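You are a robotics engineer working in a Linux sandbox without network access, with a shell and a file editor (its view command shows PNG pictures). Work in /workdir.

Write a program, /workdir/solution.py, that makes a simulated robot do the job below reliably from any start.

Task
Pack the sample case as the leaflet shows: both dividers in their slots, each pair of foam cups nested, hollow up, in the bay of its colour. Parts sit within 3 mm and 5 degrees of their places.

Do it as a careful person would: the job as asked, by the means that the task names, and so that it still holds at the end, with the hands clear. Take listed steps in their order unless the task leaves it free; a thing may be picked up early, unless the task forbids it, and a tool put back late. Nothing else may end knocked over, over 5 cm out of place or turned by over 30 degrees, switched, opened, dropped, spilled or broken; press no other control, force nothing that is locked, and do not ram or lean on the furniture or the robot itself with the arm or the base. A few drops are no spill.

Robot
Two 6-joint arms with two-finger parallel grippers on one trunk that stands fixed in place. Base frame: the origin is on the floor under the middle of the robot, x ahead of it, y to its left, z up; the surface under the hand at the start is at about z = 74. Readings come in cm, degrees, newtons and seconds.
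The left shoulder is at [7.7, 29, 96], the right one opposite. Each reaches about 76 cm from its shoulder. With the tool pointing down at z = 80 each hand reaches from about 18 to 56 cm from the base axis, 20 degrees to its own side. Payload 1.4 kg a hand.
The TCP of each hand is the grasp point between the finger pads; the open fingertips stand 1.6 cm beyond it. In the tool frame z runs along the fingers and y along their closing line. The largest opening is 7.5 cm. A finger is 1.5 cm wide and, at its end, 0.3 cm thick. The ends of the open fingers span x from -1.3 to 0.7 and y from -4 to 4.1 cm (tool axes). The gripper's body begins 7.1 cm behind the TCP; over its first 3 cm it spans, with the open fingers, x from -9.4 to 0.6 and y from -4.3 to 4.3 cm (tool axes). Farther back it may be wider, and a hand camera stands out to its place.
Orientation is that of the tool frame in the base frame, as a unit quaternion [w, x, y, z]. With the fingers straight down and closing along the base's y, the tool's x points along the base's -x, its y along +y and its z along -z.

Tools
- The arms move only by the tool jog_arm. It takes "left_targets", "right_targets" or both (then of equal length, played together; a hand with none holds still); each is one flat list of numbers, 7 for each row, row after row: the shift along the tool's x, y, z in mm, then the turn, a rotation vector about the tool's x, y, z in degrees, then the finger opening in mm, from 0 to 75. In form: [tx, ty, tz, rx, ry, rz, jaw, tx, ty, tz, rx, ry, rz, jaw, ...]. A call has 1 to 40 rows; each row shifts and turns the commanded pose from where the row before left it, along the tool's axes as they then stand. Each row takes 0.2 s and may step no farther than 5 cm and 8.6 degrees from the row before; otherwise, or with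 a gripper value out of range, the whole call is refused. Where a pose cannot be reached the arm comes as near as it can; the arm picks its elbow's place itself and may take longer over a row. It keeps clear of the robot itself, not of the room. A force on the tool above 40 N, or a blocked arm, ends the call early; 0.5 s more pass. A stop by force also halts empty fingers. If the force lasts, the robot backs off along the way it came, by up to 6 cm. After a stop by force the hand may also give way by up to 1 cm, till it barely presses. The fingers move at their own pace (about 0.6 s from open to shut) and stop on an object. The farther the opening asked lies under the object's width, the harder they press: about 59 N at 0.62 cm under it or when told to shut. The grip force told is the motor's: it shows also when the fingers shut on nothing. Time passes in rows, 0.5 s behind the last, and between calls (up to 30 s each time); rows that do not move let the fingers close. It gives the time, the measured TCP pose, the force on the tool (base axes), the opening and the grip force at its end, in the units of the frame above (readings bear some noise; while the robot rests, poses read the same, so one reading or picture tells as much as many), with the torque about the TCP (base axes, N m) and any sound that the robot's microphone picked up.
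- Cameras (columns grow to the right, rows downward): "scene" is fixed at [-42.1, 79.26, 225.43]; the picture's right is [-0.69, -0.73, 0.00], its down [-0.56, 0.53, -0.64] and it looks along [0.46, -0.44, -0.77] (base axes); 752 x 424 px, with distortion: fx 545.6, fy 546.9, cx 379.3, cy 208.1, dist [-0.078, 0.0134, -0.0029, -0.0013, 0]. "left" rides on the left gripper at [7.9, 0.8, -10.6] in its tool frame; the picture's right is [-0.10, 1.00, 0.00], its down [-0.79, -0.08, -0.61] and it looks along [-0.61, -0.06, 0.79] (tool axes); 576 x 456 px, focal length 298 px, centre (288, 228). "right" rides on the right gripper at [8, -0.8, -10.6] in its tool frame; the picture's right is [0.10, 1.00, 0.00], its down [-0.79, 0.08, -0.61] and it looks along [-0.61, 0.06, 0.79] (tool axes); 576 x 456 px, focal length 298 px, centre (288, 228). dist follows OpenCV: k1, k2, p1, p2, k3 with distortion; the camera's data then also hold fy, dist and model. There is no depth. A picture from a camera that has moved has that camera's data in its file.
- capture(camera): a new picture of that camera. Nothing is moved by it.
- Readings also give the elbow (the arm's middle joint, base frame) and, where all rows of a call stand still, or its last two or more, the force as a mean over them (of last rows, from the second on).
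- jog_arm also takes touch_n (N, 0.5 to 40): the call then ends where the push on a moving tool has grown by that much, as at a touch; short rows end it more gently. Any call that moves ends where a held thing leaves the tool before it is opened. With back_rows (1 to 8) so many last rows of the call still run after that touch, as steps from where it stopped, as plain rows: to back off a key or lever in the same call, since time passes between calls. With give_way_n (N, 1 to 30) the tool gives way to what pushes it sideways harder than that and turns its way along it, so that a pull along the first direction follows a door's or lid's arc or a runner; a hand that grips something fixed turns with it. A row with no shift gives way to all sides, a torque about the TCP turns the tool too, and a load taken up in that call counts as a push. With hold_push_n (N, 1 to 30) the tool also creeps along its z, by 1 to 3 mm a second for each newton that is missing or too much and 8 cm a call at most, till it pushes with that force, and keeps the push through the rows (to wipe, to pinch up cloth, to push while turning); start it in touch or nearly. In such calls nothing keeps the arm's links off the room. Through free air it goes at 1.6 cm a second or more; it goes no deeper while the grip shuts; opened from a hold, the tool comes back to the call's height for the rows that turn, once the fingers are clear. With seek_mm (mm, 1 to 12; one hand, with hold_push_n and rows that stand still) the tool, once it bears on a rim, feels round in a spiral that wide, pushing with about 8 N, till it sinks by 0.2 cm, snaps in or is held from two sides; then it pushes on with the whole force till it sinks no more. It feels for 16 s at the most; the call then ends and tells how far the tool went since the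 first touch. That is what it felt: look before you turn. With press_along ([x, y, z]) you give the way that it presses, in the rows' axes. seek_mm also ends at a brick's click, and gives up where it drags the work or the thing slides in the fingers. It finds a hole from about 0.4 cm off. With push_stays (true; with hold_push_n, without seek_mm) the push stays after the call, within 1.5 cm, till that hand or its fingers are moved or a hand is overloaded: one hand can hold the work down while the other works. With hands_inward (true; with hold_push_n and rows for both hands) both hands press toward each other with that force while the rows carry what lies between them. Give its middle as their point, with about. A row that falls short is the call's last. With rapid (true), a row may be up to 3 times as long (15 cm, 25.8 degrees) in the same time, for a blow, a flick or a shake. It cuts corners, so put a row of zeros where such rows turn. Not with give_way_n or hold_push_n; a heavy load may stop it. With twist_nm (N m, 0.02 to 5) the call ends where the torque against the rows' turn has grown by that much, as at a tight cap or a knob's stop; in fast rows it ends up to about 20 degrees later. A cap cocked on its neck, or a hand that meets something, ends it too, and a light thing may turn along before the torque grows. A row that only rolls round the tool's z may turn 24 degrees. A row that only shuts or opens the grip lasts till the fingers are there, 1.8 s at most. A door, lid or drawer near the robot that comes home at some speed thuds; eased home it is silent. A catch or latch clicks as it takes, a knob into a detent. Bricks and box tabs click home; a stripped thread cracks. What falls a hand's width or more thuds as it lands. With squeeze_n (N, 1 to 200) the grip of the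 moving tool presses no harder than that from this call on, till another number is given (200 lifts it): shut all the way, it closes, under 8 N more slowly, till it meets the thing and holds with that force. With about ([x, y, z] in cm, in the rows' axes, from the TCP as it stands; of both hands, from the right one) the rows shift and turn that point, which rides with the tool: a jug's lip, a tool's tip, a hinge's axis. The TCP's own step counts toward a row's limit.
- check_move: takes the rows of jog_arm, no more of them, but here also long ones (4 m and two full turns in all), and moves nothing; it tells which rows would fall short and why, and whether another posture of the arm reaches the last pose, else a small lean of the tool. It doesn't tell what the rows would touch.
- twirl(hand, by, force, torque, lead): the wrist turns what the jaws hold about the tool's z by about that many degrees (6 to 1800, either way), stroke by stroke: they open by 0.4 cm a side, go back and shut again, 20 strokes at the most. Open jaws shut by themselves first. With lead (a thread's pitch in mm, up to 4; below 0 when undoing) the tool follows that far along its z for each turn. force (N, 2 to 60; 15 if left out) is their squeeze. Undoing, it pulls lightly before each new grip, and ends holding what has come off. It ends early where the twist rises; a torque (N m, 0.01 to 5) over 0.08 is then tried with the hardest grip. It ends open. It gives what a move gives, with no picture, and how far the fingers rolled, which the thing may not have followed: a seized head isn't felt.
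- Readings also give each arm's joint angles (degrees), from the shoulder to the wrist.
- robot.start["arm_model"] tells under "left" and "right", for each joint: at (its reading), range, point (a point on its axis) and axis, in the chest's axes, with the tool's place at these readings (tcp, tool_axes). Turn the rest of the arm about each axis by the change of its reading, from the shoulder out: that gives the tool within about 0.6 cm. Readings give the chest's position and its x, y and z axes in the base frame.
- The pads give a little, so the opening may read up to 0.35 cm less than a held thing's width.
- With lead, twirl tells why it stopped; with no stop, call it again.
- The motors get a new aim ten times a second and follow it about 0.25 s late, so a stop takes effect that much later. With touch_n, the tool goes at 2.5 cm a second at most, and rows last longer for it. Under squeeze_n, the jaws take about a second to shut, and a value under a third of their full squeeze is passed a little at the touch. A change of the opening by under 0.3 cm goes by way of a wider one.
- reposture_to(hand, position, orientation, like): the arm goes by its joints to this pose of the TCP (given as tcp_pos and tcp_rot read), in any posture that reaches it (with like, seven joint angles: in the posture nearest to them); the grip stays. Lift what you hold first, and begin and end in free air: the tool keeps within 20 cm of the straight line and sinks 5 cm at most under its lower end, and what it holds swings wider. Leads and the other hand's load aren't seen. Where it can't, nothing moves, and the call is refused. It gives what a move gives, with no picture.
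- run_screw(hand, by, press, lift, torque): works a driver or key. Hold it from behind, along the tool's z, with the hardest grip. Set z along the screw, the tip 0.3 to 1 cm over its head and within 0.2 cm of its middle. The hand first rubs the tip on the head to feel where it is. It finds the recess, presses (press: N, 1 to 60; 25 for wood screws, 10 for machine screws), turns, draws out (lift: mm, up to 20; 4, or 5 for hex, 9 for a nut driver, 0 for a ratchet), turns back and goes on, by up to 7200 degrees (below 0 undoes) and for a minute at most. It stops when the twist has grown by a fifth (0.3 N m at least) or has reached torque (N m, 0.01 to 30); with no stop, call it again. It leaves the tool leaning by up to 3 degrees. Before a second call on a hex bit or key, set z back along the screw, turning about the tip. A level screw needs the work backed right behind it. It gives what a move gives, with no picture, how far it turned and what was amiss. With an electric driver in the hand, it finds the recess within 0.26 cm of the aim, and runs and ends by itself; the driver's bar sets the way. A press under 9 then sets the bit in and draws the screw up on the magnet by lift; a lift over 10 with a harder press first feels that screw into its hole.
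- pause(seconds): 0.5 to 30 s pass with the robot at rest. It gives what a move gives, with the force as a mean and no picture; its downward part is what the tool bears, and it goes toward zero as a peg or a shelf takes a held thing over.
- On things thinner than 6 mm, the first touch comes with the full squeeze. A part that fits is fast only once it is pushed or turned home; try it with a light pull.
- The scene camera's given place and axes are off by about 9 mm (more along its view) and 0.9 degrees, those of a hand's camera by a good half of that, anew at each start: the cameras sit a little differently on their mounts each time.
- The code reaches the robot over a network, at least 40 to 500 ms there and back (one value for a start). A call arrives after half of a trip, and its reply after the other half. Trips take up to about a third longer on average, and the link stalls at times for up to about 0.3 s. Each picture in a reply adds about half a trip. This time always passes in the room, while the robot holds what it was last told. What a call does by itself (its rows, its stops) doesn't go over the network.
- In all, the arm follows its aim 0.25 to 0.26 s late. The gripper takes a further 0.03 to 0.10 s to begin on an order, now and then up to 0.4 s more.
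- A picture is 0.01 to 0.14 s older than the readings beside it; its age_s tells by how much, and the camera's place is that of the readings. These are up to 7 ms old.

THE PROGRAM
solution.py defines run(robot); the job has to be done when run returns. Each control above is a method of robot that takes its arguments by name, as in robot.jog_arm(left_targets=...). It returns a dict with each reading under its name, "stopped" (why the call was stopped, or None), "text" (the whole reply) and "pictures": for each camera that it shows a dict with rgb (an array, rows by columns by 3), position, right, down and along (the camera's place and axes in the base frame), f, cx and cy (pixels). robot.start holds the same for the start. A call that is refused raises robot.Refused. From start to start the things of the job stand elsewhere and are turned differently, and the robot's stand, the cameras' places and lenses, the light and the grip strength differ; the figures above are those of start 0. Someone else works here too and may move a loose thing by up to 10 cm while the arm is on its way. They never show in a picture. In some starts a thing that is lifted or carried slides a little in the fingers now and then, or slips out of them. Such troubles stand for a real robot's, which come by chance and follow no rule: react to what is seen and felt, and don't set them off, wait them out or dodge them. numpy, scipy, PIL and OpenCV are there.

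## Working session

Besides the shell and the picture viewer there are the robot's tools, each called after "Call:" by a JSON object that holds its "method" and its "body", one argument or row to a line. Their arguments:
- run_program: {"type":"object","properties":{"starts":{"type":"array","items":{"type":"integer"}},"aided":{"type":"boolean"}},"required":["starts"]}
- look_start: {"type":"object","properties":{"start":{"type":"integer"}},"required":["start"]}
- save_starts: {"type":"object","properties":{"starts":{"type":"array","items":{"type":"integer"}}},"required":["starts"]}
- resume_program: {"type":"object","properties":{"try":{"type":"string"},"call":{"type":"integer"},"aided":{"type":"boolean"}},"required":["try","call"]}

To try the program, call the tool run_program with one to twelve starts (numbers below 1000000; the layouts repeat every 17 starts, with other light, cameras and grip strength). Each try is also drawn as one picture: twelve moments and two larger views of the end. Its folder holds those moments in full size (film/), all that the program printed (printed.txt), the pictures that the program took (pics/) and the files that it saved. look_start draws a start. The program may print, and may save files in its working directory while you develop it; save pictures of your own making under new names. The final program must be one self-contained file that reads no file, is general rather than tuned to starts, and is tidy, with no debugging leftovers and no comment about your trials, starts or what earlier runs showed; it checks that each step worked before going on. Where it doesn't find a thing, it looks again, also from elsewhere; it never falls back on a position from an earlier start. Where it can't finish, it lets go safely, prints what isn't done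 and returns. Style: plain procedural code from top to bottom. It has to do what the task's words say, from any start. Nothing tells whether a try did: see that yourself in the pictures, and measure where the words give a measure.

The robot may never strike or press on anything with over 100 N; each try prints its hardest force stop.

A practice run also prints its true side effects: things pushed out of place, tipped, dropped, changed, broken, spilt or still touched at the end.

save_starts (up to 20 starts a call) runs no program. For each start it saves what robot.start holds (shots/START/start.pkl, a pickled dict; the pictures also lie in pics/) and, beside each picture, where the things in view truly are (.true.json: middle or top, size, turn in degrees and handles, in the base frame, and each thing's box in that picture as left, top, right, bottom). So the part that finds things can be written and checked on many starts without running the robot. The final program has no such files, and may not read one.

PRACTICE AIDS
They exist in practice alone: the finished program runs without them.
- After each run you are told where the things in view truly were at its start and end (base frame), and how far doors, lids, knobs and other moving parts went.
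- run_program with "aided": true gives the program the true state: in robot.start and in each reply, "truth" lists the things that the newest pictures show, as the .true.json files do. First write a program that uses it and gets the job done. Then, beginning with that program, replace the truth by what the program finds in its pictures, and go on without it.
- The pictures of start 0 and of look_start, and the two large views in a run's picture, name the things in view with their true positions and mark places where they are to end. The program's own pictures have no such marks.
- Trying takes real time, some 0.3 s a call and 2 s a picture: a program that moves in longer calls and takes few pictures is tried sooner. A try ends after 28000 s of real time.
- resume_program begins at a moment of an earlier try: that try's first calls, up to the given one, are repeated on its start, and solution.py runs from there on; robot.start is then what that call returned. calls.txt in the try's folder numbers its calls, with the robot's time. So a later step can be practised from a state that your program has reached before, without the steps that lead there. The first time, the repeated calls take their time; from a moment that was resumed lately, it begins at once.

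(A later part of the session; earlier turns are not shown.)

```bash
cd /workdir/dev; ls; wc -l p*.py; cat build.sh; cat dbg.py
```

```text
base.py
build.sh
data.py
dbg.py
e1.py
e2.py
edge.py
lib.py
mkres.py
mont.py
move.py
old
p1_math.py
p2_move.py
p3_shapes.py
p4_see.py
p5_plan.py
p6_calib.py
p7_find.py
p8_grip.py
p9_track.py
pa_handle.py
pb_main.py
res.py
sub.py
t1.py
t10.py
t11.py
t12.py
t13.py
t14.py
t15.py
t16.py
t17.py
t18.py
t19.py
t2.py
t20.py
t21.py
t22.py
t23.py
t24.py
t25.py
t26.py
t27.py
t28.py
t3.py
t30.py
t31.py
t32.py
t33.py
t34.py
t35.py
t36.py
t37.py
t38.py
t39.py
t4.py
t40.py
t41.py
t42.py
t43.py
t44.py
t45.py
t46.py
t47.py
t5.py
t6.py
t7.py
t8.py
t9.py
tr.py
v.py
x3.py
x4.py
x5.py
x6.py
x7.py
x8.py
  219 p1_math.py
   73 p2_move.py
   86 p3_shapes.py
  230 p4_see.py
  167 p5_plan.py
  106 p6_calib.py
  179 p7_find.py
  138 p8_grip.py
  178 p9_track.py
  201 pa_handle.py
  140 pb_main.py
 1717 total
#!/bin/bash
cd /workdir/dev; cat p[0-9a-z]_*.py "$@" > ../solution.py; python3 -m py_compile ../solution.py


import pickle as _pk, time as _time
np.set_printoptions(precision=2, suppress=True, linewidth=200)
_LOG = open('log.txt', 'w')
_VIEWS = []
def log(*a):
    print(*[round(x, 2) if isinstance(x, float) else x for x in a], file=_LOG, flush=True)
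def _snap(world):
    import copy
    w = dict(world, arms=[{k: v for k, v in a.items()} for a in world['arms']])
    robots = [a['robot'] for a in world['arms']]
    for a in world['arms']: a['robot'] = None
    w = copy.deepcopy(world)
    for a, r in zip(world['arms'], robots): a['robot'] = r
    return w
_N = [0]
def look(world, arm):
    import inspect as _insp
    reply = arm['robot'].capture(camera=arm['hand'])
    picture = reply['pictures'][arm['hand']]
    who = '<'.join(f.function for f in _insp.stack()[1:4])
    _pk.dump(dict(world=_snap(world), hand=arm['hand'], picture=picture, who=who, truth=reply.get('truth')), open('view%03d.pkl' % _N[0], 'wb'))
    log('[view %d]' % _N[0], arm['hand'], who)
    world['truth'] = reply.get('truth')
    _N[0] += 1
    return make_view(world, arm, picture)
```

```bash
cd /workdir/dev; cat p1_math.py p2_move.py p3_shapes.py
```

```text
"""Pack the sample case: two crossed dividers, then a nested pair of foam cups in each bay.

Lengths are in cm and angles in degrees. Poses are 4 x 4 matrices in the robot's base frame, with z counted from the
board. Most pose functions take whole arrays of poses.
"""
import itertools

import cv2
import numpy as np
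from scipy.optimize import least_squares
from scipy.spatial.transform import Rotation

HANDS = ('left', 'right')
UP = np.array([0.0, 0.0, 1.0])
BOARD_HEIGHT = 74.8


class Trouble(Exception):
    """A step could not be done as planned."""


# ---------------------------------------------------------------- poses

def length(v):
    return np.linalg.norm(v, axis=-1)


def unit(v):
    return np.asarray(v, float) / (length(v)[..., None] + 1e-12)


def wrap(angle, half=180.0):
    return (angle + half) % (2 * half) - half


def stack(*columns):
    return np.stack(np.broadcast_arrays(*columns), axis=-1).astype(float)


def grid(*values):
    """Every combination of the values, as one array for each."""
    return [a.ravel() for a in np.meshgrid(*values, indexing='ij')]


def turn(x=0.0, y=0.0, z=0.0):
    """Pose that turns by the rotation vector (x, y, z)."""
    v = np.radians(stack(x, y, z))
    return pose(Rotation.from_rotvec(v.reshape(-1, 3)).as_matrix().reshape(v.shape + (3,)))


def shift(x=0.0, y=0.0, z=0.0):
    return pose(np.eye(3), stack(x, y, z))


def pose(R, p=(0, 0, 0)):
    R, p = np.asarray(R, float), np.asarray(p, float)
    T = np.zeros(np.broadcast_shapes(R.shape[:-2], p.shape[:-1]) + (4, 4))
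    T[..., :3, :3], T[..., :3, 3], T[..., 3, 3] = R, p, 1
    return T


def inverse(T):
    return np.linalg.inv(T)


def apply(T, points):
    origin = T[:3, 3] if T.ndim == 2 else T[..., None, :3, 3]
    return np.asarray(points, float) @ T[..., :3, :3].swapaxes(-1, -2) + origin


def nudged(T, step):
    """T shifted by step[:3] and turned about its own origin by step[3:], in the outer frame's axes."""
    step = np.asarray(step, float)
    R = turn(*np.moveaxis(step[..., 3:], -1, 0))[..., :3, :3]
    return pose(R @ T[..., :3, :3], T[..., :3, 3] + step[..., :3])


def offset(T, origin):
    """The step for which nudged(origin, step) is T."""
    R = T[..., :3, :3] @ origin[..., :3, :3].swapaxes(-1, -2)
    angles = np.degrees(Rotation.from_matrix(R.reshape(-1, 3, 3)).as_rotvec()).reshape(R.shape[:-1])
    return np.concatenate([T[..., :3, 3] - origin[..., :3, 3], angles], axis=-1)


def apart(A, B):
    """Distance and angle between two poses."""
    step = offset(A, B)
    return length(step[..., :3]), length(step[..., 3:])


def square(R):
    u, _, vt = np.linalg.svd(np.asarray(R, float))
    return u @ vt


def heading(T):
    return np.degrees(np.arctan2(T[..., 1, 0] - T[..., 0, 1], T[..., 0, 0] + T[..., 1, 1]))


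def tilt_of(T):
    return np.degrees(np.arccos(np.clip(T[..., 2, 2], -1, 1)))


def levelled(T, z=0.0):
    return shift(T[0, 3], T[1, 3], z) @ turn(z=heading(T))


def tool_at(x, y, z, yaw=0.0, pitch=0.0):
    """Fingers down, with the camera looking toward the heading yaw; pitch swings the fingers that way."""
    return shift(x, y, z) @ turn(z=yaw) @ turn(y=180 - np.asarray(pitch))


# ---------------------------------------------------------------- the arms

# What an arm's readings miss: joint zeros (6), place and tilt of its base (5), sag of the wrist (2) and the camera's
# seat (6), with the spreads to expect before anything is seen.
FLAW_USUAL = np.array([0, 0.6, 0, 0, 0, 0, 0, 0, 0.1, 0, -0.7, 0.4, 0.75, 0, 0, 0, 0, 0, 0])
FLAW_SPREAD = np.array([1.5, 1, 1, 3.5, 2.5, 2.5, 1.5, 1.5, 1.5, 0.7, 0.7, 0.2, 0.2, 0.5, 0.5, 0.5, 0.6, 0.6, 0.6])


def read_pose(reply, hand):
    w, x, y, z = reply[hand + '_tcp_rot']
    return pose(Rotation.from_quat([x, y, z, w]).as_matrix(), reply[hand + '_tcp_pos'] - BOARD_HEIGHT * UP)


def camera_pose(picture):
    axes = square(np.array([picture['right'], picture['down'], picture['along']]).T)
    return pose(axes, picture['position'] - BOARD_HEIGHT * UP)


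def make_arm(robot, hand):
    """Link lengths and joint limits from the arm model, and the arm's state."""
    start = robot.start
    model = start['arm_model'][hand]
    joints = [0, 1, 3, 4, 5, 6]
    chest = start['chest position'] - BOARD_HEIGHT * UP
    point = np.array(model['point'], float)[joints] + chest
    axis = np.array(model['axis'], float)[joints]
    tool = pose(square(np.array(model['tool_axes']).T), model['tcp'] + chest)
    wrist = point[4] + axis[4] * ((point[5] - point[4]) @ axis[4])
    side = unit(axis[1])
    arm = dict(robot=robot, hand=hand, side=1 if hand == 'left' else -1,
               base=np.r_[point[0, :2], point[1, 2]], reach=(point[1] - point[0]) @ np.cross(side, UP),
               links=length([point[2] - point[1], point[3] - point[2], wrist - point[3]]),
               wrist=apply(inverse(tool), wrist), flaws=FLAW_USUAL.copy(), read=read_pose(start, hand),
               jaw=75.0, width=start[hand + '_gripper_width'], thing=None, tips=None)
    sign = np.sign([axis[0, 2], 1, 1, 1, axis[4] @ np.cross(wrist - point[3], side), -axis[5] @ tool[:3, 2]])
    zero = np.array(model['at'])[joints] - sign * posture(arm, tool)
    arm['limits'] = np.sort((np.array(model['range'])[joints] - zero[:, None]) * sign[:, None], axis=1)
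    arm['limits'][1:3, 0] = np.maximum(arm['limits'][1:3, 0], [-42, 15])
    arm['seat'] = inverse(arm['read']) @ camera_pose(start['pictures'][hand])
    return arm


def posture(arm, T):
    """Joint angles (base, shoulder, elbow, wrist pitch, wrist yaw, roll) for a tool pose as it is read."""
    R = T[..., :3, :3]
    wrist = T[..., :3, 3] + R @ arm['wrist'] - arm['base']
    upper, fore, last = arm['links']
    swing = np.arctan2(wrist[..., 1], wrist[..., 0])
    local = np.cos(swing)[..., None] * R[..., 0, :] + np.sin(swing)[..., None] * R[..., 1, :]
    across = np.cos(swing)[..., None] * R[..., 1, :] - np.sin(swing)[..., None] * R[..., 0, :]
    pitch = np.arctan2(local[..., 2], R[..., 2, 2]) % (2 * np.pi)
    back = np.cos(pitch)[..., None] * local - np.sin(pitch)[..., None] * R[..., 2, :]
    r = length(wrist[..., :2]) - arm['reach'] - last * np.sin(pitch)
    h = wrist[..., 2] - last * np.cos(pitch)
    elbow = np.arccos(np.clip((r * r + h * h - upper ** 2 - fore ** 2) / (2 * upper * fore), -1, 1))
    shoulder = np.arctan2(r, h) - np.arctan2(fore * np.sin(elbow), upper + fore * np.cos(elbow))
    return wrap(np.degrees(stack(swing, shoulder, elbow, pitch - shoulder - elbow,
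                                 np.arcsin(np.clip(across[..., 2], -1, 1)), np.arctan2(back[..., 1], back[..., 0]))))


def skeleton(arm, q):
    """At joint angles q: the tool pose, the places of elbow, forearm's end and wrist, and the two wrist axes."""
    q = np.radians(q)
    out = stack(np.cos(q[..., 0]), np.sin(q[..., 0]), 0)
    side = stack(-out[..., 1], out[..., 0], 0)
    angles = np.cumsum(q[..., 1:4], axis=-1)[..., None]
    links = np.sin(angles) * out[..., None, :] + np.cos(angles) * UP
    places = (arm['base'] + arm['reach'] * out)[..., None, :] + np.cumsum(links * arm['links'][:, None], axis=-2)
    last, yaw, roll = links[..., 2, :], q[..., 4:5], q[..., 5:6]
    back = np.cross(side, last)
    y = np.cos(yaw) * side - np.sin(yaw) * last
    R = np.stack([np.cos(roll) * back - np.sin(roll) * y, np.sin(roll) * back + np.cos(roll) * y,
                  np.cos(yaw) * last + np.sin(yaw) * side], axis=-1)
    return pose(R, places[..., 2, :] - R @ arm['wrist']), places, np.stack([side, -back], axis=-2)


def joint_room(arm, read):
    """Degrees left to the nearest joint limit; below zero where the pose cannot be reached."""
    q = posture(arm, read)
    return np.minimum(q - arm['limits'][:, 0], arm['limits'][:, 1] - q).min(-1)


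def mounting(arm):
    return nudged(pose(np.eye(3), arm['base']), np.r_[arm['flaws'][6:11], 0]) @ pose(np.eye(3), -arm['base'])


def true_tool(arm, read=None):
    """Where the tool really is when it is read at the given pose (by default: now)."""
    read = arm['read'] if read is None else read
    q = posture(arm, read)
    _, places, axes = skeleton(arm, q)
    lever = apply(read, [[-3.5, 0, -11]]) - places[..., 1:, :]
    q[..., 3:5] += 0.1 * arm['flaws'][11:13] * np.cross(lever, axes)[..., 2]
    return mounting(arm) @ skeleton(arm, q + arm['flaws'][:6])[0]


def camera_seat(arm):
    """The camera's true pose in the tool frame."""
    return nudged(np.eye(4), arm['flaws'][13:]) @ arm['seat']


def reading_for(arm, T):
    """The pose that is read when the tool really is at T."""
    wanted = posture(arm, inverse(mounting(arm)) @ T)
    q = wanted - arm['flaws'][:6]
    q = q + wanted - posture(arm, inverse(mounting(arm)) @ true_tool(arm, skeleton(arm, q)[0]))
    return np.where((wanted[..., 2] > 10)[..., None, None], skeleton(arm, q)[0], shift(z=500))


# ---------------------------------------------------------------- moving

def rows_for(arm, poses):
    """The rows that lead from each pose to the next."""
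    rows = offset(inverse(poses[:-1]) @ poses[1:], np.eye(4)) * [10, 10, 10, 1, 1, 1]
    return np.c_[rows, np.full(len(rows), arm['jaw'])]


def jog(arm, path=(), jaw=None, rest=0, **options):
    """Play poses (as they are to be read) as rows, counted from the present reading. Tells why it stopped, if so."""
    hand = arm['hand']
    if jaw is not None:
        arm['jaw'] = float(jaw)
    poses = np.array([arm['read'], *path])
    if len(path) and joint_room(arm, poses[1:]).min() < min(0.0, joint_room(arm, poses[0]) - 0.5):
        raise Trouble('a pose is out of reach')
    rows = rows_for(arm, np.concatenate([poses, poses[[-1] * rest]]))
    for k in range(0, len(rows), 40):
        reply = arm['robot'].jog_arm(**{hand + '_targets': rows[k:k + 40].ravel().tolist()}, **options)
        arm.update(read=read_pose(reply, hand), width=reply[hand + '_gripper_width'])
        if reply['stopped']:
            return reply['stopped']
    return None


def robot_agrees(arm, path):
    """Whether the robot would follow the poses all the way; it shuns its own body."""
    poses = np.array([arm['read'], *path[::-(1 + len(path) // 41)][::-1]])
    try:
        reply = arm['robot'].check_move(**{arm['hand'] + '_targets': rows_for(arm, poses).ravel().tolist()})
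    except arm['robot'].Refused:
        return False
    if 'fall short' in reply['text']: log('   CHECK', reply['text'][:150], posture(arm, poses[-1]))
    return 'fall short' not in reply['text']


def straight(A, B, step=1.5):
    """Poses along the straight way from A to B, B included."""
    distance, angle = apart(A, B)
    count = int(np.ceil(max(distance / step, angle / min(3 * step, 6), 1)))
    return nudged(A, np.arange(1, count + 1)[:, None] / count * offset(B, A))


def sweep(arm, postures, step=3.0):
    """Poses that lead evenly through the given joint angles, gently at both ends."""
    fine = np.vstack([np.linspace(a, b, 20) for a, b in zip(postures, postures[1:])])
    poses = skeleton(arm, fine)[0]
    distance, angle = apart(poses[1:], poses[:-1])
    gone = np.r_[0, np.cumsum(np.maximum(distance / step, angle / (2.2 * step)) + 1e-6)]
    speed = np.ones(int(np.ceil(gone[-1])) + 1)
    speed[[0, -1]] = 0.5
    marks = np.cumsum(speed) / speed.sum() * gone[-1]
    return skeleton(arm, stack(*[np.interp(marks, gone, joint) for joint in fine.T]))[0]


def slide(arm, T, step=1.5, **options):
    """Move the true tool straight to T."""
    return jog(arm, reading_for(arm, straight(true_tool(arm), T, step)), **options)


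def settle(arm, T, within=0.06, lever=8.0, tries=5):
    """Work against the joints' friction until the true tool rests at T; errors of angle count at the given lever."""
    for gain in np.linspace(0.9, 0.6, tries):
        miss = offset(reading_for(arm, T), arm['read'])
        if max(length(miss[:3]), np.radians(length(miss[3:])) * lever) < within:
            return
        jog(arm, straight(arm['read'], nudged(arm['read'], gain * miss), 1.0), rest=1)


def set_jaw(arm, opening, **options):
    jog(arm, jaw=opening, rest=3, **options)


# ---------------------------------------------------------------- shapes
# The case's frame lies under its middle, x pointing away from the robot. A cup's lies under its foot, x along the
# stripe. A divider's lies at its middle, x along it and z upward as it is packed.

CASE_OUT, CASE_IN, CASE_TOP, FLOOR = 11.78, 11.42, 5.0, 0.42
BAY, CARD, DISC, DISC_SHIFT = 5.79, 4.51, 3.07, 1.09
BAYS = BAY * stack(*grid([1, -1], [1, -1]), 0)
BAY_NAMES = ('black', 'pink', 'beige', 'white')
WALLS = [(turn(z=90 * k) @ shift(11.6, 0, 2.5), np.array([0.2, CASE_OUT, 2.5])) for k in range(4)]
RIBS = [(turn(z=90 * k) @ shift(11, 0, 2.4), np.array([0.4, 0.6, 2.4])) for k in range(4)]
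PLATE = np.array([11.25, 0.15, 2.2])
CUP_OUTSIDE = np.array([[1.06, -0.05], [2.78, 0.66], [3.98, 1.68], [4.82, 2.91], [5.01, 3.69]])
CUP_INSIDE = np.array([[0.0, 0.6], [1.43, 0.65], [2.7, 1.17], [3.9, 2.12], [4.87, 3.47]])
CUP_RADIUS, CUP_TOP = CUP_OUTSIDE[-1]
CUP_BALL, STRIPE, NESTED = 5.42, 0.5, 0.64
# Sections of a finger: z, its two edges in x, and its inner and outer face beyond the jaws' opening.
FINGER = np.array([[1.58, -0.47, 0.62, 0.0, 0.27], [-1.09, -2.95, 0.62, 0.09, 0.75], [-3.5, -5.8, 0.62, 0.2, 1.77],
                   [-4.7, -9.7, 0.62, 0.25, 2.25], [-6.0, -9.9, 0.62, 0.3, 2.4]])
TIP, WIDE = FINGER[0, 0], 7.5


def ring(radius, z, count):
    a = np.arange(count) * 2 * np.pi / count
    return stack(radius * np.cos(a), radius * np.sin(a), z)


def corners(half):
    return stack(*grid([-1, 1], [-1, 1], [-1, 1])) * half


def edge(a, b, side, step=0.5):
    """Samples of a straight edge as rows of point, direction, and the way to its marked (bright or inner) side."""
    a, b = np.asarray(a, float), np.asarray(b, float)
    n = max(1, int(length(b - a) / step))
    t = (np.arange(n)[:, None] + 0.5) / n
    return np.c_[a + t * (b - a), np.tile(unit(b - a), (n, 1)), np.tile(side, (n, 1))]


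def moved_edges(T, edges):
    R = T[:3, :3]
    return np.c_[apply(T, edges[:, :3]), edges[:, 3:6] @ R.T, edges[:, 6:9] @ R.T]


def fourfold(edges):
    return np.vstack([moved_edges(turn(z=90 * k), edges) for k in range(4)])


def circle(radius, z, count, side):
    """Samples of a level circle like those of edge(), marked outward (1) or inward (-1)."""
    out = ring(1, 0, count)
    return np.c_[radius * out + z * UP, np.cross(UP, out), side * out]


def floor_edges():
    """The borders of the four cards in the case and of the colour discs on them."""
    card = fourfold(edge([CARD, -4.2, 0], [CARD, 4.2, 0], [-1, 0, 0]))
    disc = moved_edges(shift(DISC_SHIFT), circle(DISC, 0, 32, 1))
    return np.vstack([moved_edges(shift(x, y, FLOOR + 0.04), np.vstack([card, disc])) for x, y, _ in BAYS])


def finger_section(z, width, side):
    """The four corners of a finger's cross-section at tool height z."""
    x0, x1, inner, outer = [np.interp(-z, -FINGER[:, 0], FINGER[:, k]) for k in range(1, 5)]
    return np.array([[x, side * (width / 2 + y), z] for x in (x0, x1) for y in (inner, outer)])


def finger_edges():
    """The outline of the wide open fingers as their own camera sees it."""
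    edges = []
    for side in (-1, 1):
        tip, kink, root = [finger_section(z, WIDE, side) for z in FINGER[:3, 0]]
        edges += [edge(root[3], kink[3], [0, -side, 0], 0.35), edge(kink[3], tip[3], [0, -side, 0], 0.2),
                  edge(tip[3], (tip[2] + tip[3]) / 2, -UP, 0.02), edge(tip[2], tip[0], [0, side, 0], 0.25),
                  edge(tip[0], kink[0], [0, side, 0], 0.3)]
    return np.vstack(edges)


FLOOR_EDGES, FINGER_EDGES = floor_edges(), finger_edges()
OUTER_RIM = fourfold(edge([CASE_OUT, -11.3, CASE_TOP], [CASE_OUT, 11.3, CASE_TOP], [-1, 0, 0]))
INNER_RIM = fourfold(edge([CASE_IN, -11, CASE_TOP], [CASE_IN, 11, CASE_TOP], [1, 0, 0]))
CUP_RIM = circle(CUP_RADIUS, CUP_TOP, 80, -1)
CUP_HULL = np.vstack([ring(r, z, int(7 * r) * 2) for r, z in CUP_OUTSIDE])
SKIN = {'cup': np.vstack([ring(r, z, int(5 * r)) for r, z in CUP_OUTSIDE[[0, 2, 4]]]),
        'divider': stack(*grid(np.linspace(-1, 1, 24), [0], [-1, 0, 1])) * PLATE}
```

```bash
cd /workdir/dev; cat p4_see.py p5_plan.py
```

```text
# ---------------------------------------------------------------- pictures

GREY = np.ones(3) / 3
# How many pixels away edges are sought in the successive rounds of a fit.
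NARROW, BROAD = (8, 6, 4, 3, 2, 2), (22, 14, 9, 6, 4, 3, 2, 2)
COLOUR_AXES = np.array([GREY, [1.0, -1.0, 0.0], [0.4, 0.4, -0.8]])


def project(view, points):
    c = apply(inverse(view['pose']), points)
    return c[..., :2] / np.maximum(c[..., 2:], 0.5) * view['f'] + view['centre']


def sample(image, uv):
    flat = np.asarray(uv, np.float32).reshape(-1, uv.shape[-2], 2)
    values = cv2.remap(image, flat[..., 0], flat[..., 1], cv2.INTER_LINEAR, borderMode=cv2.BORDER_REPLICATE)
    return values.reshape(uv.shape[:-1] + image.shape[2:])


def make_view(world, arm, picture):
    """A hand camera's picture with its true pose and the mask of the pixels that the hands leave free."""
    read = camera_pose(picture) @ inverse(arm['seat'])
    view = dict(image=cv2.GaussianBlur(picture['rgb'].astype(np.float32), (0, 0), 0.7), f=picture['f'], read=read,
                centre=np.array([picture['cx'], picture['cy']]) - 0.5, pose=true_tool(arm, read) @ camera_seat(arm),
                discs=arm.get('discs'))
    mask = np.zeros(picture['rgb'].shape[:2], np.uint8)
    mask[[0, -1]] = mask[:, [0, -1]] = 1
    for each in world['arms']:
        T = true_tool(each, read if each is arm else None)
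        pieces = [np.vstack([finger_section(z, each['width'], side) for z in pair])
                  for side in (-1, 1) for pair in zip(FINGER[:-1, 0], FINGER[1:, 0])]
        pieces.append(corners([5.3, 4.6, 2.3]) + [-4.6, 0, -8])
        for piece in pieces:
            points = apply(T, piece)
            if each is arm or apply(inverse(view['pose']), points)[:, 2].min() > 2:
                cv2.fillConvexPoly(mask, cv2.convexHull(np.round(project(view, points)).astype(np.int32)), 1)
    view['free'] = (1 - cv2.dilate(mask, np.ones((7, 7), np.uint8))).astype(np.float32)
    return view


def look(world, arm):
    return make_view(world, arm, arm['robot'].capture(camera=arm['hand'])['pictures'][arm['hand']])


def place_of(thing, case=None):
    """Where a thing is taken to be now; it may ride with a hand or with the case, for which a pose can be given."""
    carrier = thing['carrier']
    if carrier is None:
        return thing['pose']
    return (true_tool(carrier) if 'hand' in carrier else carrier['pose'] if case is None else case) @ thing['pose']


def put(thing, T, carrier=None):
    thing.update(carrier=carrier, pose=np.eye(4))
    thing['pose'] = inverse(place_of(thing)) @ T


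def solids(world, without=(), case=None):
    """The known things as boxes (pose, half size) and cups (pose)."""
    case = world['case']['pose'] if case is None else case
    boxes = [] if case is None else [(case @ T, half) for T, half in WALLS + RIBS]
    things = [t for t in world['things'] if t['pose'] is not None and not any(t is other for other in without)]
    boxes += [(place_of(t, case), PLATE) for t in things if t['kind'] == 'divider']
    return boxes, [place_of(t, case) for t in things if t['kind'] == 'cup']


def in_sight(view, points, boxes=(), cups=()):
    """Which points are in the picture, and not behind a hand, a box or a cup."""
    eye = view['pose'][:3, 3]
    seen = ((points - eye) @ view['pose'][:3, 2] > 2) & (sample(view['free'], project(view, points)) > 0.9)
    for T, half in boxes:
        a = apply(inverse(T), points)
        t = (np.array([-1, 1])[:, None, None] * (half - 0.03) - a) / (apply(inverse(T), eye) - a + 1e-9)
        near, far = t.min(0).max(1), t.max(0).min(1)
        seen &= (near > far) | (far < 0) | (near > 1)
    for T in cups:
        a = apply(inverse(T), points)
        d = apply(inverse(T), eye) - a + 1e-9
        for radius, z in CUP_OUTSIDE[1:]:
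            t = (z - a[:, 2]) / d[:, 2]
            seen &= (t < 0) | (t > 1) | (length(a[:, :2] + t[:, None] * d[:, :2]) > radius + 0.15)
    return seen


def visible(view, edges, boxes=(), cups=()):
    return edges[in_sight(view, edges[:, :3], boxes, cups)] if len(edges) else edges


def tone(rgb):
    """Brightness (logarithmic) and two tints, scaled so that shading counts little."""
    c = rgb @ COLOUR_AXES.T
    return np.concatenate([0.5 * np.log(c[..., :1] + 20), 1.5 * c[..., 1:] / (c[..., :1] + 30)], axis=-1)


def match_edges(view, edges, reach, key=None, inside=None):
    """The picture's edge next to each sample: a rise of the colour mix `key` toward the marked side, or else any
    change of colour, the more readily where the marked side has the tone `inside`."""
    uv = project(view, edges[:, :3])
    along = unit(project(view, edges[:, :3] + 0.01 * edges[:, 3:6]) - uv)
    normal = np.c_[-along[:, 1], along[:, 0]]
    normal[((project(view, edges[:, :3] + 0.01 * edges[:, 6:9]) - uv) * normal).sum(1) < 0] *= -1
    s = np.arange(-reach - 2, reach + 2.01, 0.5)
    line = uv[:, None] + s[:, None] * normal[:, None]
    profile = sum(sample(view['image'], line + k * along[:, None]) for k in (-1.2, 0, 1.2)) / 3
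    slope = (profile[:, 2:] - profile[:, :-2]) / (profile.mean((1, 2))[:, None, None] + 20)
    slope = length(slope @ COLOUR_AXES.T) if key is None else slope @ key
    before, here, after = slope[:, 2:-4], slope[:, 3:-3], slope[:, 4:-2]
    s = s[4:-4]
    score = np.sqrt(np.clip(here, 0, 0.1)) * ((here >= after) & (here > before) & (here > 0.015))
    score = score * np.exp(-(s / reach) ** 2)
    if inside is not None:
        score = score / (1 + (length(tone(profile[:, 8:]) - inside) / 0.2) ** 2)
    i, k = np.arange(len(uv)), score.argmax(1)
    a, b, c = before[i, k], here[i, k], after[i, k]
    return s[k] + 0.25 * (a - c) / np.minimum(a - 2 * b + c, -1e-6), normal, score[i, k] > 0


def loose(distance, angle):
    """Weight that lets a pose stray by about these cm and degrees (numbers or triples)."""
    return np.diag(1 / np.r_[np.broadcast_to(distance, 3), np.broadcast_to(angle, 3)])


def hinged(T, frame, distance, angle):
    """Like loose, for a thing at T, but counted at the origin of `frame` and along its axes."""
    lever = np.radians(np.cross(np.eye(3), frame[:3, 3] - T[:3, 3])).T
    axes = frame[:3, :3].T
    return loose(distance, angle) @ np.block([[axes, axes @ lever], [np.zeros((3, 3)), axes]])


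def fit_edges(T, views, outline, reaches, weight):
    """Refine the pose T so that outline(T, view, reach), a list of (edges, key, inside), lies on the pictures' edges.
    `weight` ties it to where it began. Gives the pose, the information in it, the count and the share of the samples
    that were met, and that share for the direction in which it is least."""
    expected, tie = T, weight.T @ weight
    for reach in reaches:
        rows = [np.zeros((0, 9))]
        for view in views:
            for edges, key, inside in outline(T, view, reach):
                if len(edges):
                    miss, normal, found = match_edges(view, edges, reach, key, inside)
                    c = apply(inverse(view['pose']), edges[:, :3])
                    pull = np.c_[normal, -(normal * c[:, :2]).sum(1) / c[:, 2]] * view['f'] / c[:, 2:]
                    pull = pull @ view['pose'][:3, :3].T
                    rows.append(np.c_[pull, np.radians(np.cross(edges[:, :3] - T[:3, 3], pull)),
                                      np.where(found, miss, 1e3), edges[:, 3:5]])
        slopes, misses, directions = np.split(np.vstack(rows), [6, 7], axis=1)
        misses, step = misses[:, 0], np.zeros(6)
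        for scale in np.array([0.5, 0.35, 0.25, 0.2, 0.2]) * max(reach, 2.5):
            trust = (misses < 1e3) / (1 + ((misses - slopes @ step) / scale) ** 2) / max(1, reach / 3) ** 2
            information = slopes.T @ (slopes * trust[:, None])
            step = np.linalg.solve(information + tie, slopes.T @ (trust * misses) + tie @ offset(expected, T))
        T = nudged(T, step)
    met = np.abs(misses - slopes @ step) < np.maximum(0.6, 0.03 * length(slopes[:, :3]))
    ratio = np.linalg.solve(directions.T @ directions + 8 * np.eye(2), directions[met].T @ directions[met] + 5 * np.eye(2))
    return dict(pose=T, information=information, count=met.sum(), share=met.sum() / max(len(met), 1),
                least=np.linalg.eigvals(ratio).real.min())


def search(view, layers, yaws, count, span=48, cell=0.4):
    """The likeliest level poses (z = 0) of a shape, given as layers of edges that each lie at one height."""
    slopes = [cv2.Sobel(tone(view['image']).astype(np.float32), -1, *order) / 8 for order in ((1, 0), (0, 1))]
    ahead = view['pose'][:3, 3] + 25 * view['pose'][:3, :3] @ [0, -0.4, 1]
    steps = np.arange(-span, span, cell)
    x, y = np.meshgrid(ahead[0] + steps, ahead[1] + steps)
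    scores = np.zeros((len(yaws),) + x.shape, np.float32)
    for edges in layers:
        points = stack(x, y, edges[0, 2])
        uv = project(view, points)
        du, dv = [sample(slope, uv) for slope in slopes]
        gx, gy = [du * d[..., :1] + dv * d[..., 1:] for d in np.gradient(uv, axis=(1, 0))]
        power = (du ** 2 + dv ** 2).sum(-1)
        field = ((gx + 1j * gy) ** 2).sum(-1) / ((gx ** 2 + gy ** 2).sum(-1) + 1e-12) * power / (power + 0.012 ** 2)
        field *= sample(view['free'], uv) * ((points - view['pose'][:3, 3]) @ view['pose'][:3, 2] > 5)
        for score, yaw in zip(scores, yaws):
            turned = moved_edges(turn(z=yaw), edges)
            middle = int(np.abs(turned[:, :2]).max() / cell) + 3
            kernel = np.zeros((2 * middle + 1,) * 2, complex)
            column, row = np.round(turned[:, :2].T / cell).astype(int) + middle
            np.add.at(kernel, (row, column), -(turned[:, 3] + 1j * turned[:, 4]) ** 2)
            for part in (np.real, np.imag):
                score += cv2.filter2D(part(field).astype(np.float32), -1, cv2.GaussianBlur(part(kernel), (0, 0), 0.8))
    best, which, found = scores.max(0), scores.argmax(0), []
    for _ in range(count):
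        k = np.unravel_index(best.argmax(), best.shape)
        found.append((float(best[k]), shift(x[k], y[k]) @ turn(z=yaws[which[k]])))
        best[np.hypot(x - x[k], y - y[k]) < 2] = -np.inf
    return found


# ---------------------------------------------------------------- the case

def fit_case(world, view, T, reaches, weight):
    """Fit the case by its cards, its rim and the tops of the dividers that are packed."""
    def outline(T, view, reach):
        hiding = solids(world, case=T)
        parts = [(visible(view, moved_edges(T, edges), *hiding), key, None) for edges, key in
                 ((FLOOR_EDGES, GREY), (INNER_RIM, GREY), (OUTER_RIM, GREY if reach > 2 else None))]
        for thing in world['things'][:2]:
            if thing['packed']:
                edges = divider_edges(place_of(thing, T), view)
                edges = edges[edges[:, 2] > T[2, 3] + FLOOR + 2 * PLATE[2] - 0.15]
                parts.append((visible(view, edges, *hiding), DIVIDERS[thing['name']]['key'] if reach > 2 else None, None))
        return parts
    return fit_edges(T, [view], outline, reaches, weight)


def disc_tones(view, T):
    """The tone of the colour disc in each bay of the empty case, or NaN where it does not show."""
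    tones = np.full((len(BAYS), 3), np.nan)
    for k, bay in enumerate(BAYS):
        points = apply(T, ring(2, FLOOR, 16) + bay + [DISC_SHIFT, 0, 0])
        points = points[in_sight(view, points, [(T @ wall, half) for wall, half in WALLS])]
        if len(points) > 8:
            tones[k] = np.median(tone(sample(view['image'], project(view, points))), axis=0)
    return tones


def search_case(world, view, aim_error):
    """The best fit of the case anywhere in the picture; the camera's aim may be off by aim_error degrees."""
    guesses = []
    for x, y in set(itertools.product((-aim_error, 0, aim_error), repeat=2)):
        aimed = nudged(view['pose'], [0, 0, 0, x, y, 0])
        for score, T in search(dict(view, pose=aimed), [FLOOR_EDGES, np.vstack([OUTER_RIM, INNER_RIM])], np.arange(-36, 37, 4), 3):
            guesses.append((score, view['pose'] @ inverse(aimed) @ T))
    guesses.sort(key=lambda guess: -guess[0])
    weight = loose([2, 2, 0.3 + aim_error], [0.5 + aim_error, 0.5 + aim_error, 4])
    fits = [fit_case(world, view, T, (10, 7, 5, 3, 2, 2), weight) for _, T in guesses[:5]]
    return max(fits, key=lambda fit: fit['count'] * fit['share'])


# ---------------------------------------------------------------- keeping clear

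# Balls (x, y, z, radius) around the gripper's body, the wrist and the camera, in the tool frame.
HAND_BALLS = np.array([[x, y, z, 2.0] for x in (-8.4, -4.6, -0.9) for y in (-3.3, 0, 3.3) for z in (-7.6, -9)]
                      + [[-4.4, 0, -11.5, 4], [-4.4, 0, -14, 4], [-4.4, 0, -16.6, 4.5],
                         [2, 0, -11.5, 2], [5, 0, -11.5, 2], [8.3, 0, -11.2, 3]])
PLATFORM = (shift(4.3, 0, 7.9), np.array([12, 44, 3.2]))
# The space kept free for the leaflet behind the case and for the room's walls beside the table, from the case.
SURROUNDINGS = [(shift(13.5, 0, -0.8) @ turn(y=24) @ shift(10, 0, 14), np.array([10, 35, 17.5])),
                (shift(0, 88, 0), np.array([90, 20, 90])), (shift(0, -88, 0), np.array([90, 20, 90]))]
CLUTTER_TOP = 5.5


def partner(world, arm):
    return next(each for each in world['arms'] if each is not arm)


def arm_balls(arm, T):
    """Centres and radii of balls that cover the hand's body and the arm's links at the true tool pose T."""
    _, places, axes = skeleton(arm, posture(arm, inverse(mounting(arm)) @ T))
    shares = np.array([[0, 0.5, 0.5], [0, 1, 0], [0.25, 0.75, 0], [0.5, 0.5, 0], [0.75, 0.25, 0], [1, 0, 0]])
    links = np.concatenate([shares @ places, places[..., 2:, :] + 4.2 * axes[..., 1:, :]], axis=-2)
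    links = links @ mounting(arm)[:3, :3].T + mounting(arm)[:3, 3]
    return (np.concatenate([apply(T, HAND_BALLS[:, :3]), links], axis=-2),
            np.r_[HAND_BALLS[:, 3], 5, 5, 5, 5, 5, 6.5, 4.5])


def finger_points(width):
    heights = np.r_[np.arange(TIP, -1.6, -0.15), -2, -2.7, -3.5, -4.1, -4.7, -6]
    return np.vstack([finger_section(z, width, side) for z in heights for side in (-1, 1)])


def distance_to(points, boxes=(), cups=(), floor=0.0):
    """Signed distance from each point to the nearest solid; cups count as filled."""
    distance = points[..., 2] - floor
    for T, half in boxes:
        out = np.abs(apply(inverse(T), points)) - half
        distance = np.minimum(distance, length(np.maximum(out, 0)) + np.minimum(out.max(-1), 0))
    for T in cups:
        local = apply(inverse(T), points)
        distance = np.minimum(distance, np.maximum(length(local - CUP_BALL * UP) - CUP_BALL, local[..., 2] - CUP_TOP))
    return distance


def clearance(world, arm, T, width, touched=(), floor=0.0, load=None):
    """Least gap between the arm at each pose T and all that stands around. The fingers may meet the things `touched`;
    `load` are points in the tool frame that go along."""
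    balls, radii = arm_balls(arm, T)
    fine = apply(T, finger_points(width) if load is None else np.vstack([finger_points(width), load]))
    fixed = [(world['platform'] @ PLATFORM[0], PLATFORM[1])] + [(world['home'] @ S, half) for S, half in SURROUNDINGS]
    boxes, cups = solids(world, [arm['thing'], *touched])
    gap = distance_to(fine, boxes + fixed, cups, floor).min(-1)
    boxes, cups = solids(world, [arm['thing']])
    gap = np.minimum(gap, (distance_to(balls, boxes + fixed, cups, floor) - radii).min(-1))
    # The robot itself shuns its platform by the readings, not by the true pose.
    read = reading_for(arm, T)
    gap = np.minimum(gap, distance_to(apply(read, finger_points(width)[::5]), [PLATFORM], floor=-50).min(-1) + 0.3)
    as_read = distance_to(apply(read, HAND_BALLS[:, :3]), [PLATFORM], floor=-50) - HAND_BALLS[:, 3]
    return np.minimum(gap, as_read.min(-1) + 0.8)


def all_balls(arm, T):
    """Like arm_balls, with small balls on the fingers and on what they hold."""
    balls, radii = arm_balls(arm, T)
    points = finger_points(arm['width'])[::13]
    if arm['thing'] is not None:
        points = np.vstack([points, apply(arm['thing']['pose'], SKIN[arm['thing']['kind']][::2])])
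    return np.concatenate([balls, apply(T, points)], axis=-2), np.r_[radii, np.ones(len(points))]


def partner_gap(world, arm, T, other_at=None):
    other = partner(world, arm)
    (near, radii), (far, far_radii) = all_balls(arm, T), all_balls(other, true_tool(other) if other_at is None else other_at)
    return (length(near[..., None, :] - far) - radii[:, None] - far_radii).min((-1, -2)) - 2.5


def airborne_gap(world, arm, T):
    """Clearance of the arm with its load when it has to stay above everything on the table."""
    thing = arm['thing']
    load = None if thing is None else apply(thing['pose'], SKIN[thing['kind']])
    gap = clearance(world, arm, T, max(arm['width'], 1), floor=CLUTTER_TOP, load=load)
    return np.minimum(gap, partner_gap(world, arm, T)) - world['doubt']


def effort(arm, reads):
    return length((posture(arm, reads) - posture(arm, arm['read'])) * [1, 1, 1, 0.6, 0.6, 0.4])


def level_ways(arm, goal):
    """Rows of joint angles that carry the held thing straight to the goal without tipping it, turning either way."""
    hold = arm['thing']['pose']
    start, end = true_tool(arm, np.array([arm['read'], goal])) @ hold
    step = offset(end, start)
    ways = []
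    for extra in (0, -360):
        steps = np.linspace(0, 1, 25)[:, None] * (step + np.r_[0, 0, 0, extra * unit(step[3:])])
        reads = reading_for(arm, nudged(start, steps) @ inverse(hold))
        if joint_room(arm, reads).min() > 1 and np.abs(np.diff(posture(arm, reads), axis=0)).max() < 30:
            ways.append(posture(arm, reads))
    return ways


def routes(world, arm, goal):
    """One row of poses after another that takes the arm through free air to the pose `goal` as read."""
    ends = posture(arm, np.array([arm['read'], goal]))
    needed = min(0.6, airborne_gap(world, arm, true_tool(arm, np.array([arm['read'], goal]))).min() - 0.1)
    random = np.random.default_rng(0)
    ways = ([] if arm['thing'] is None else level_ways(arm, goal)) + [ends]
    for size in np.linspace(0.15, 1, 120):
        bend = size * (random.normal(size=6) * [10, 12, 15, 15, 15, 10] - [0, 20, 0, 0, 0, 0])
        inner = np.linspace(*ends, 7)[[1, 5]] + bend
        ways.append(np.vstack([ends[0], np.clip(inner, arm['limits'][:, 0] + 3, arm['limits'][:, 1] - 3), ends[1]]))
    for way in ways:
        path = sweep(arm, way)
        if airborne_gap(world, arm, true_tool(arm, path)).min() >= needed:
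            yield path


def travel(world, arm, choices, jaw=None):
    """Go through free air to the first of the true tool poses that there is a way to. Tells whether there was one."""
    goals = reading_for(arm, np.reshape(choices, (-1, 4, 4)))
    for goal in goals[joint_room(arm, goals) > 0.5][:5]:
        for path in itertools.islice(routes(world, arm, goal), 3):
            if robot_agrees(arm, path):
                stopped = jog(arm, path, jaw, rest=1)
                distance, angle = apart(goal, arm['read'])
                if stopped or distance > 1.5 or angle > 4:
                    raise Trouble(f"the {arm['hand']} arm did not get where it was sent ({stopped or 'it fell short'})")
                return True
    return False


def best_first(world, arm, poses, penalty=0.0, room=5.0):
    """Those of the poses in free air that the arm can take, the cheapest first."""
    reads = reading_for(arm, poses)
    cost = penalty + effort(arm, reads) / 100
    order = np.argsort(np.where(joint_room(arm, reads) > room, cost, np.inf))[:(joint_room(arm, reads) > room).sum()]
    for k in range(0, len(order), 60):
        some = poses[order[k:k + 60]]
        free = airborne_gap(world, arm, some) > 0.7
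        if free.any():
            return some[free]
    return poses[:0]


def viewpoints(arm, target, distance, slant, yaw, twist=0.0):
    """Tool poses that show the target in the free upper part of the picture, slanting from above toward yaw."""
    ray = arm['seat'][:3, :3] @ unit([0, -0.4, 1])
    aimed = tool_at(*target, yaw, slant - np.degrees(np.arctan2(-ray[0], ray[2])))
    back = np.multiply.outer(distance, ray) + arm['seat'][:3, 3]
    return aimed @ turn(*np.multiply.outer(ray, twist)) @ pose(np.eye(3), -back)


def park(world, arm):
    """Fold the arm out to its own side, clear of the other one's work."""
    if arm.get('parked') is not arm['read']:
        x, y, z, pitch = grid([20, 24], [34, 38, 42, 46], [20, 23], [5, 15])
        poses = tool_at(x, arm['side'] * y, z, arm['side'] * 2 * (y - 34), pitch)
        if not travel(world, arm, best_first(world, arm, poses, -y)):
            raise Trouble(f"the {arm['hand']} arm cannot get out of the way")
        arm['parked'] = arm['read']


def take_over(world, arm):
    park(world, partner(world, arm))
```

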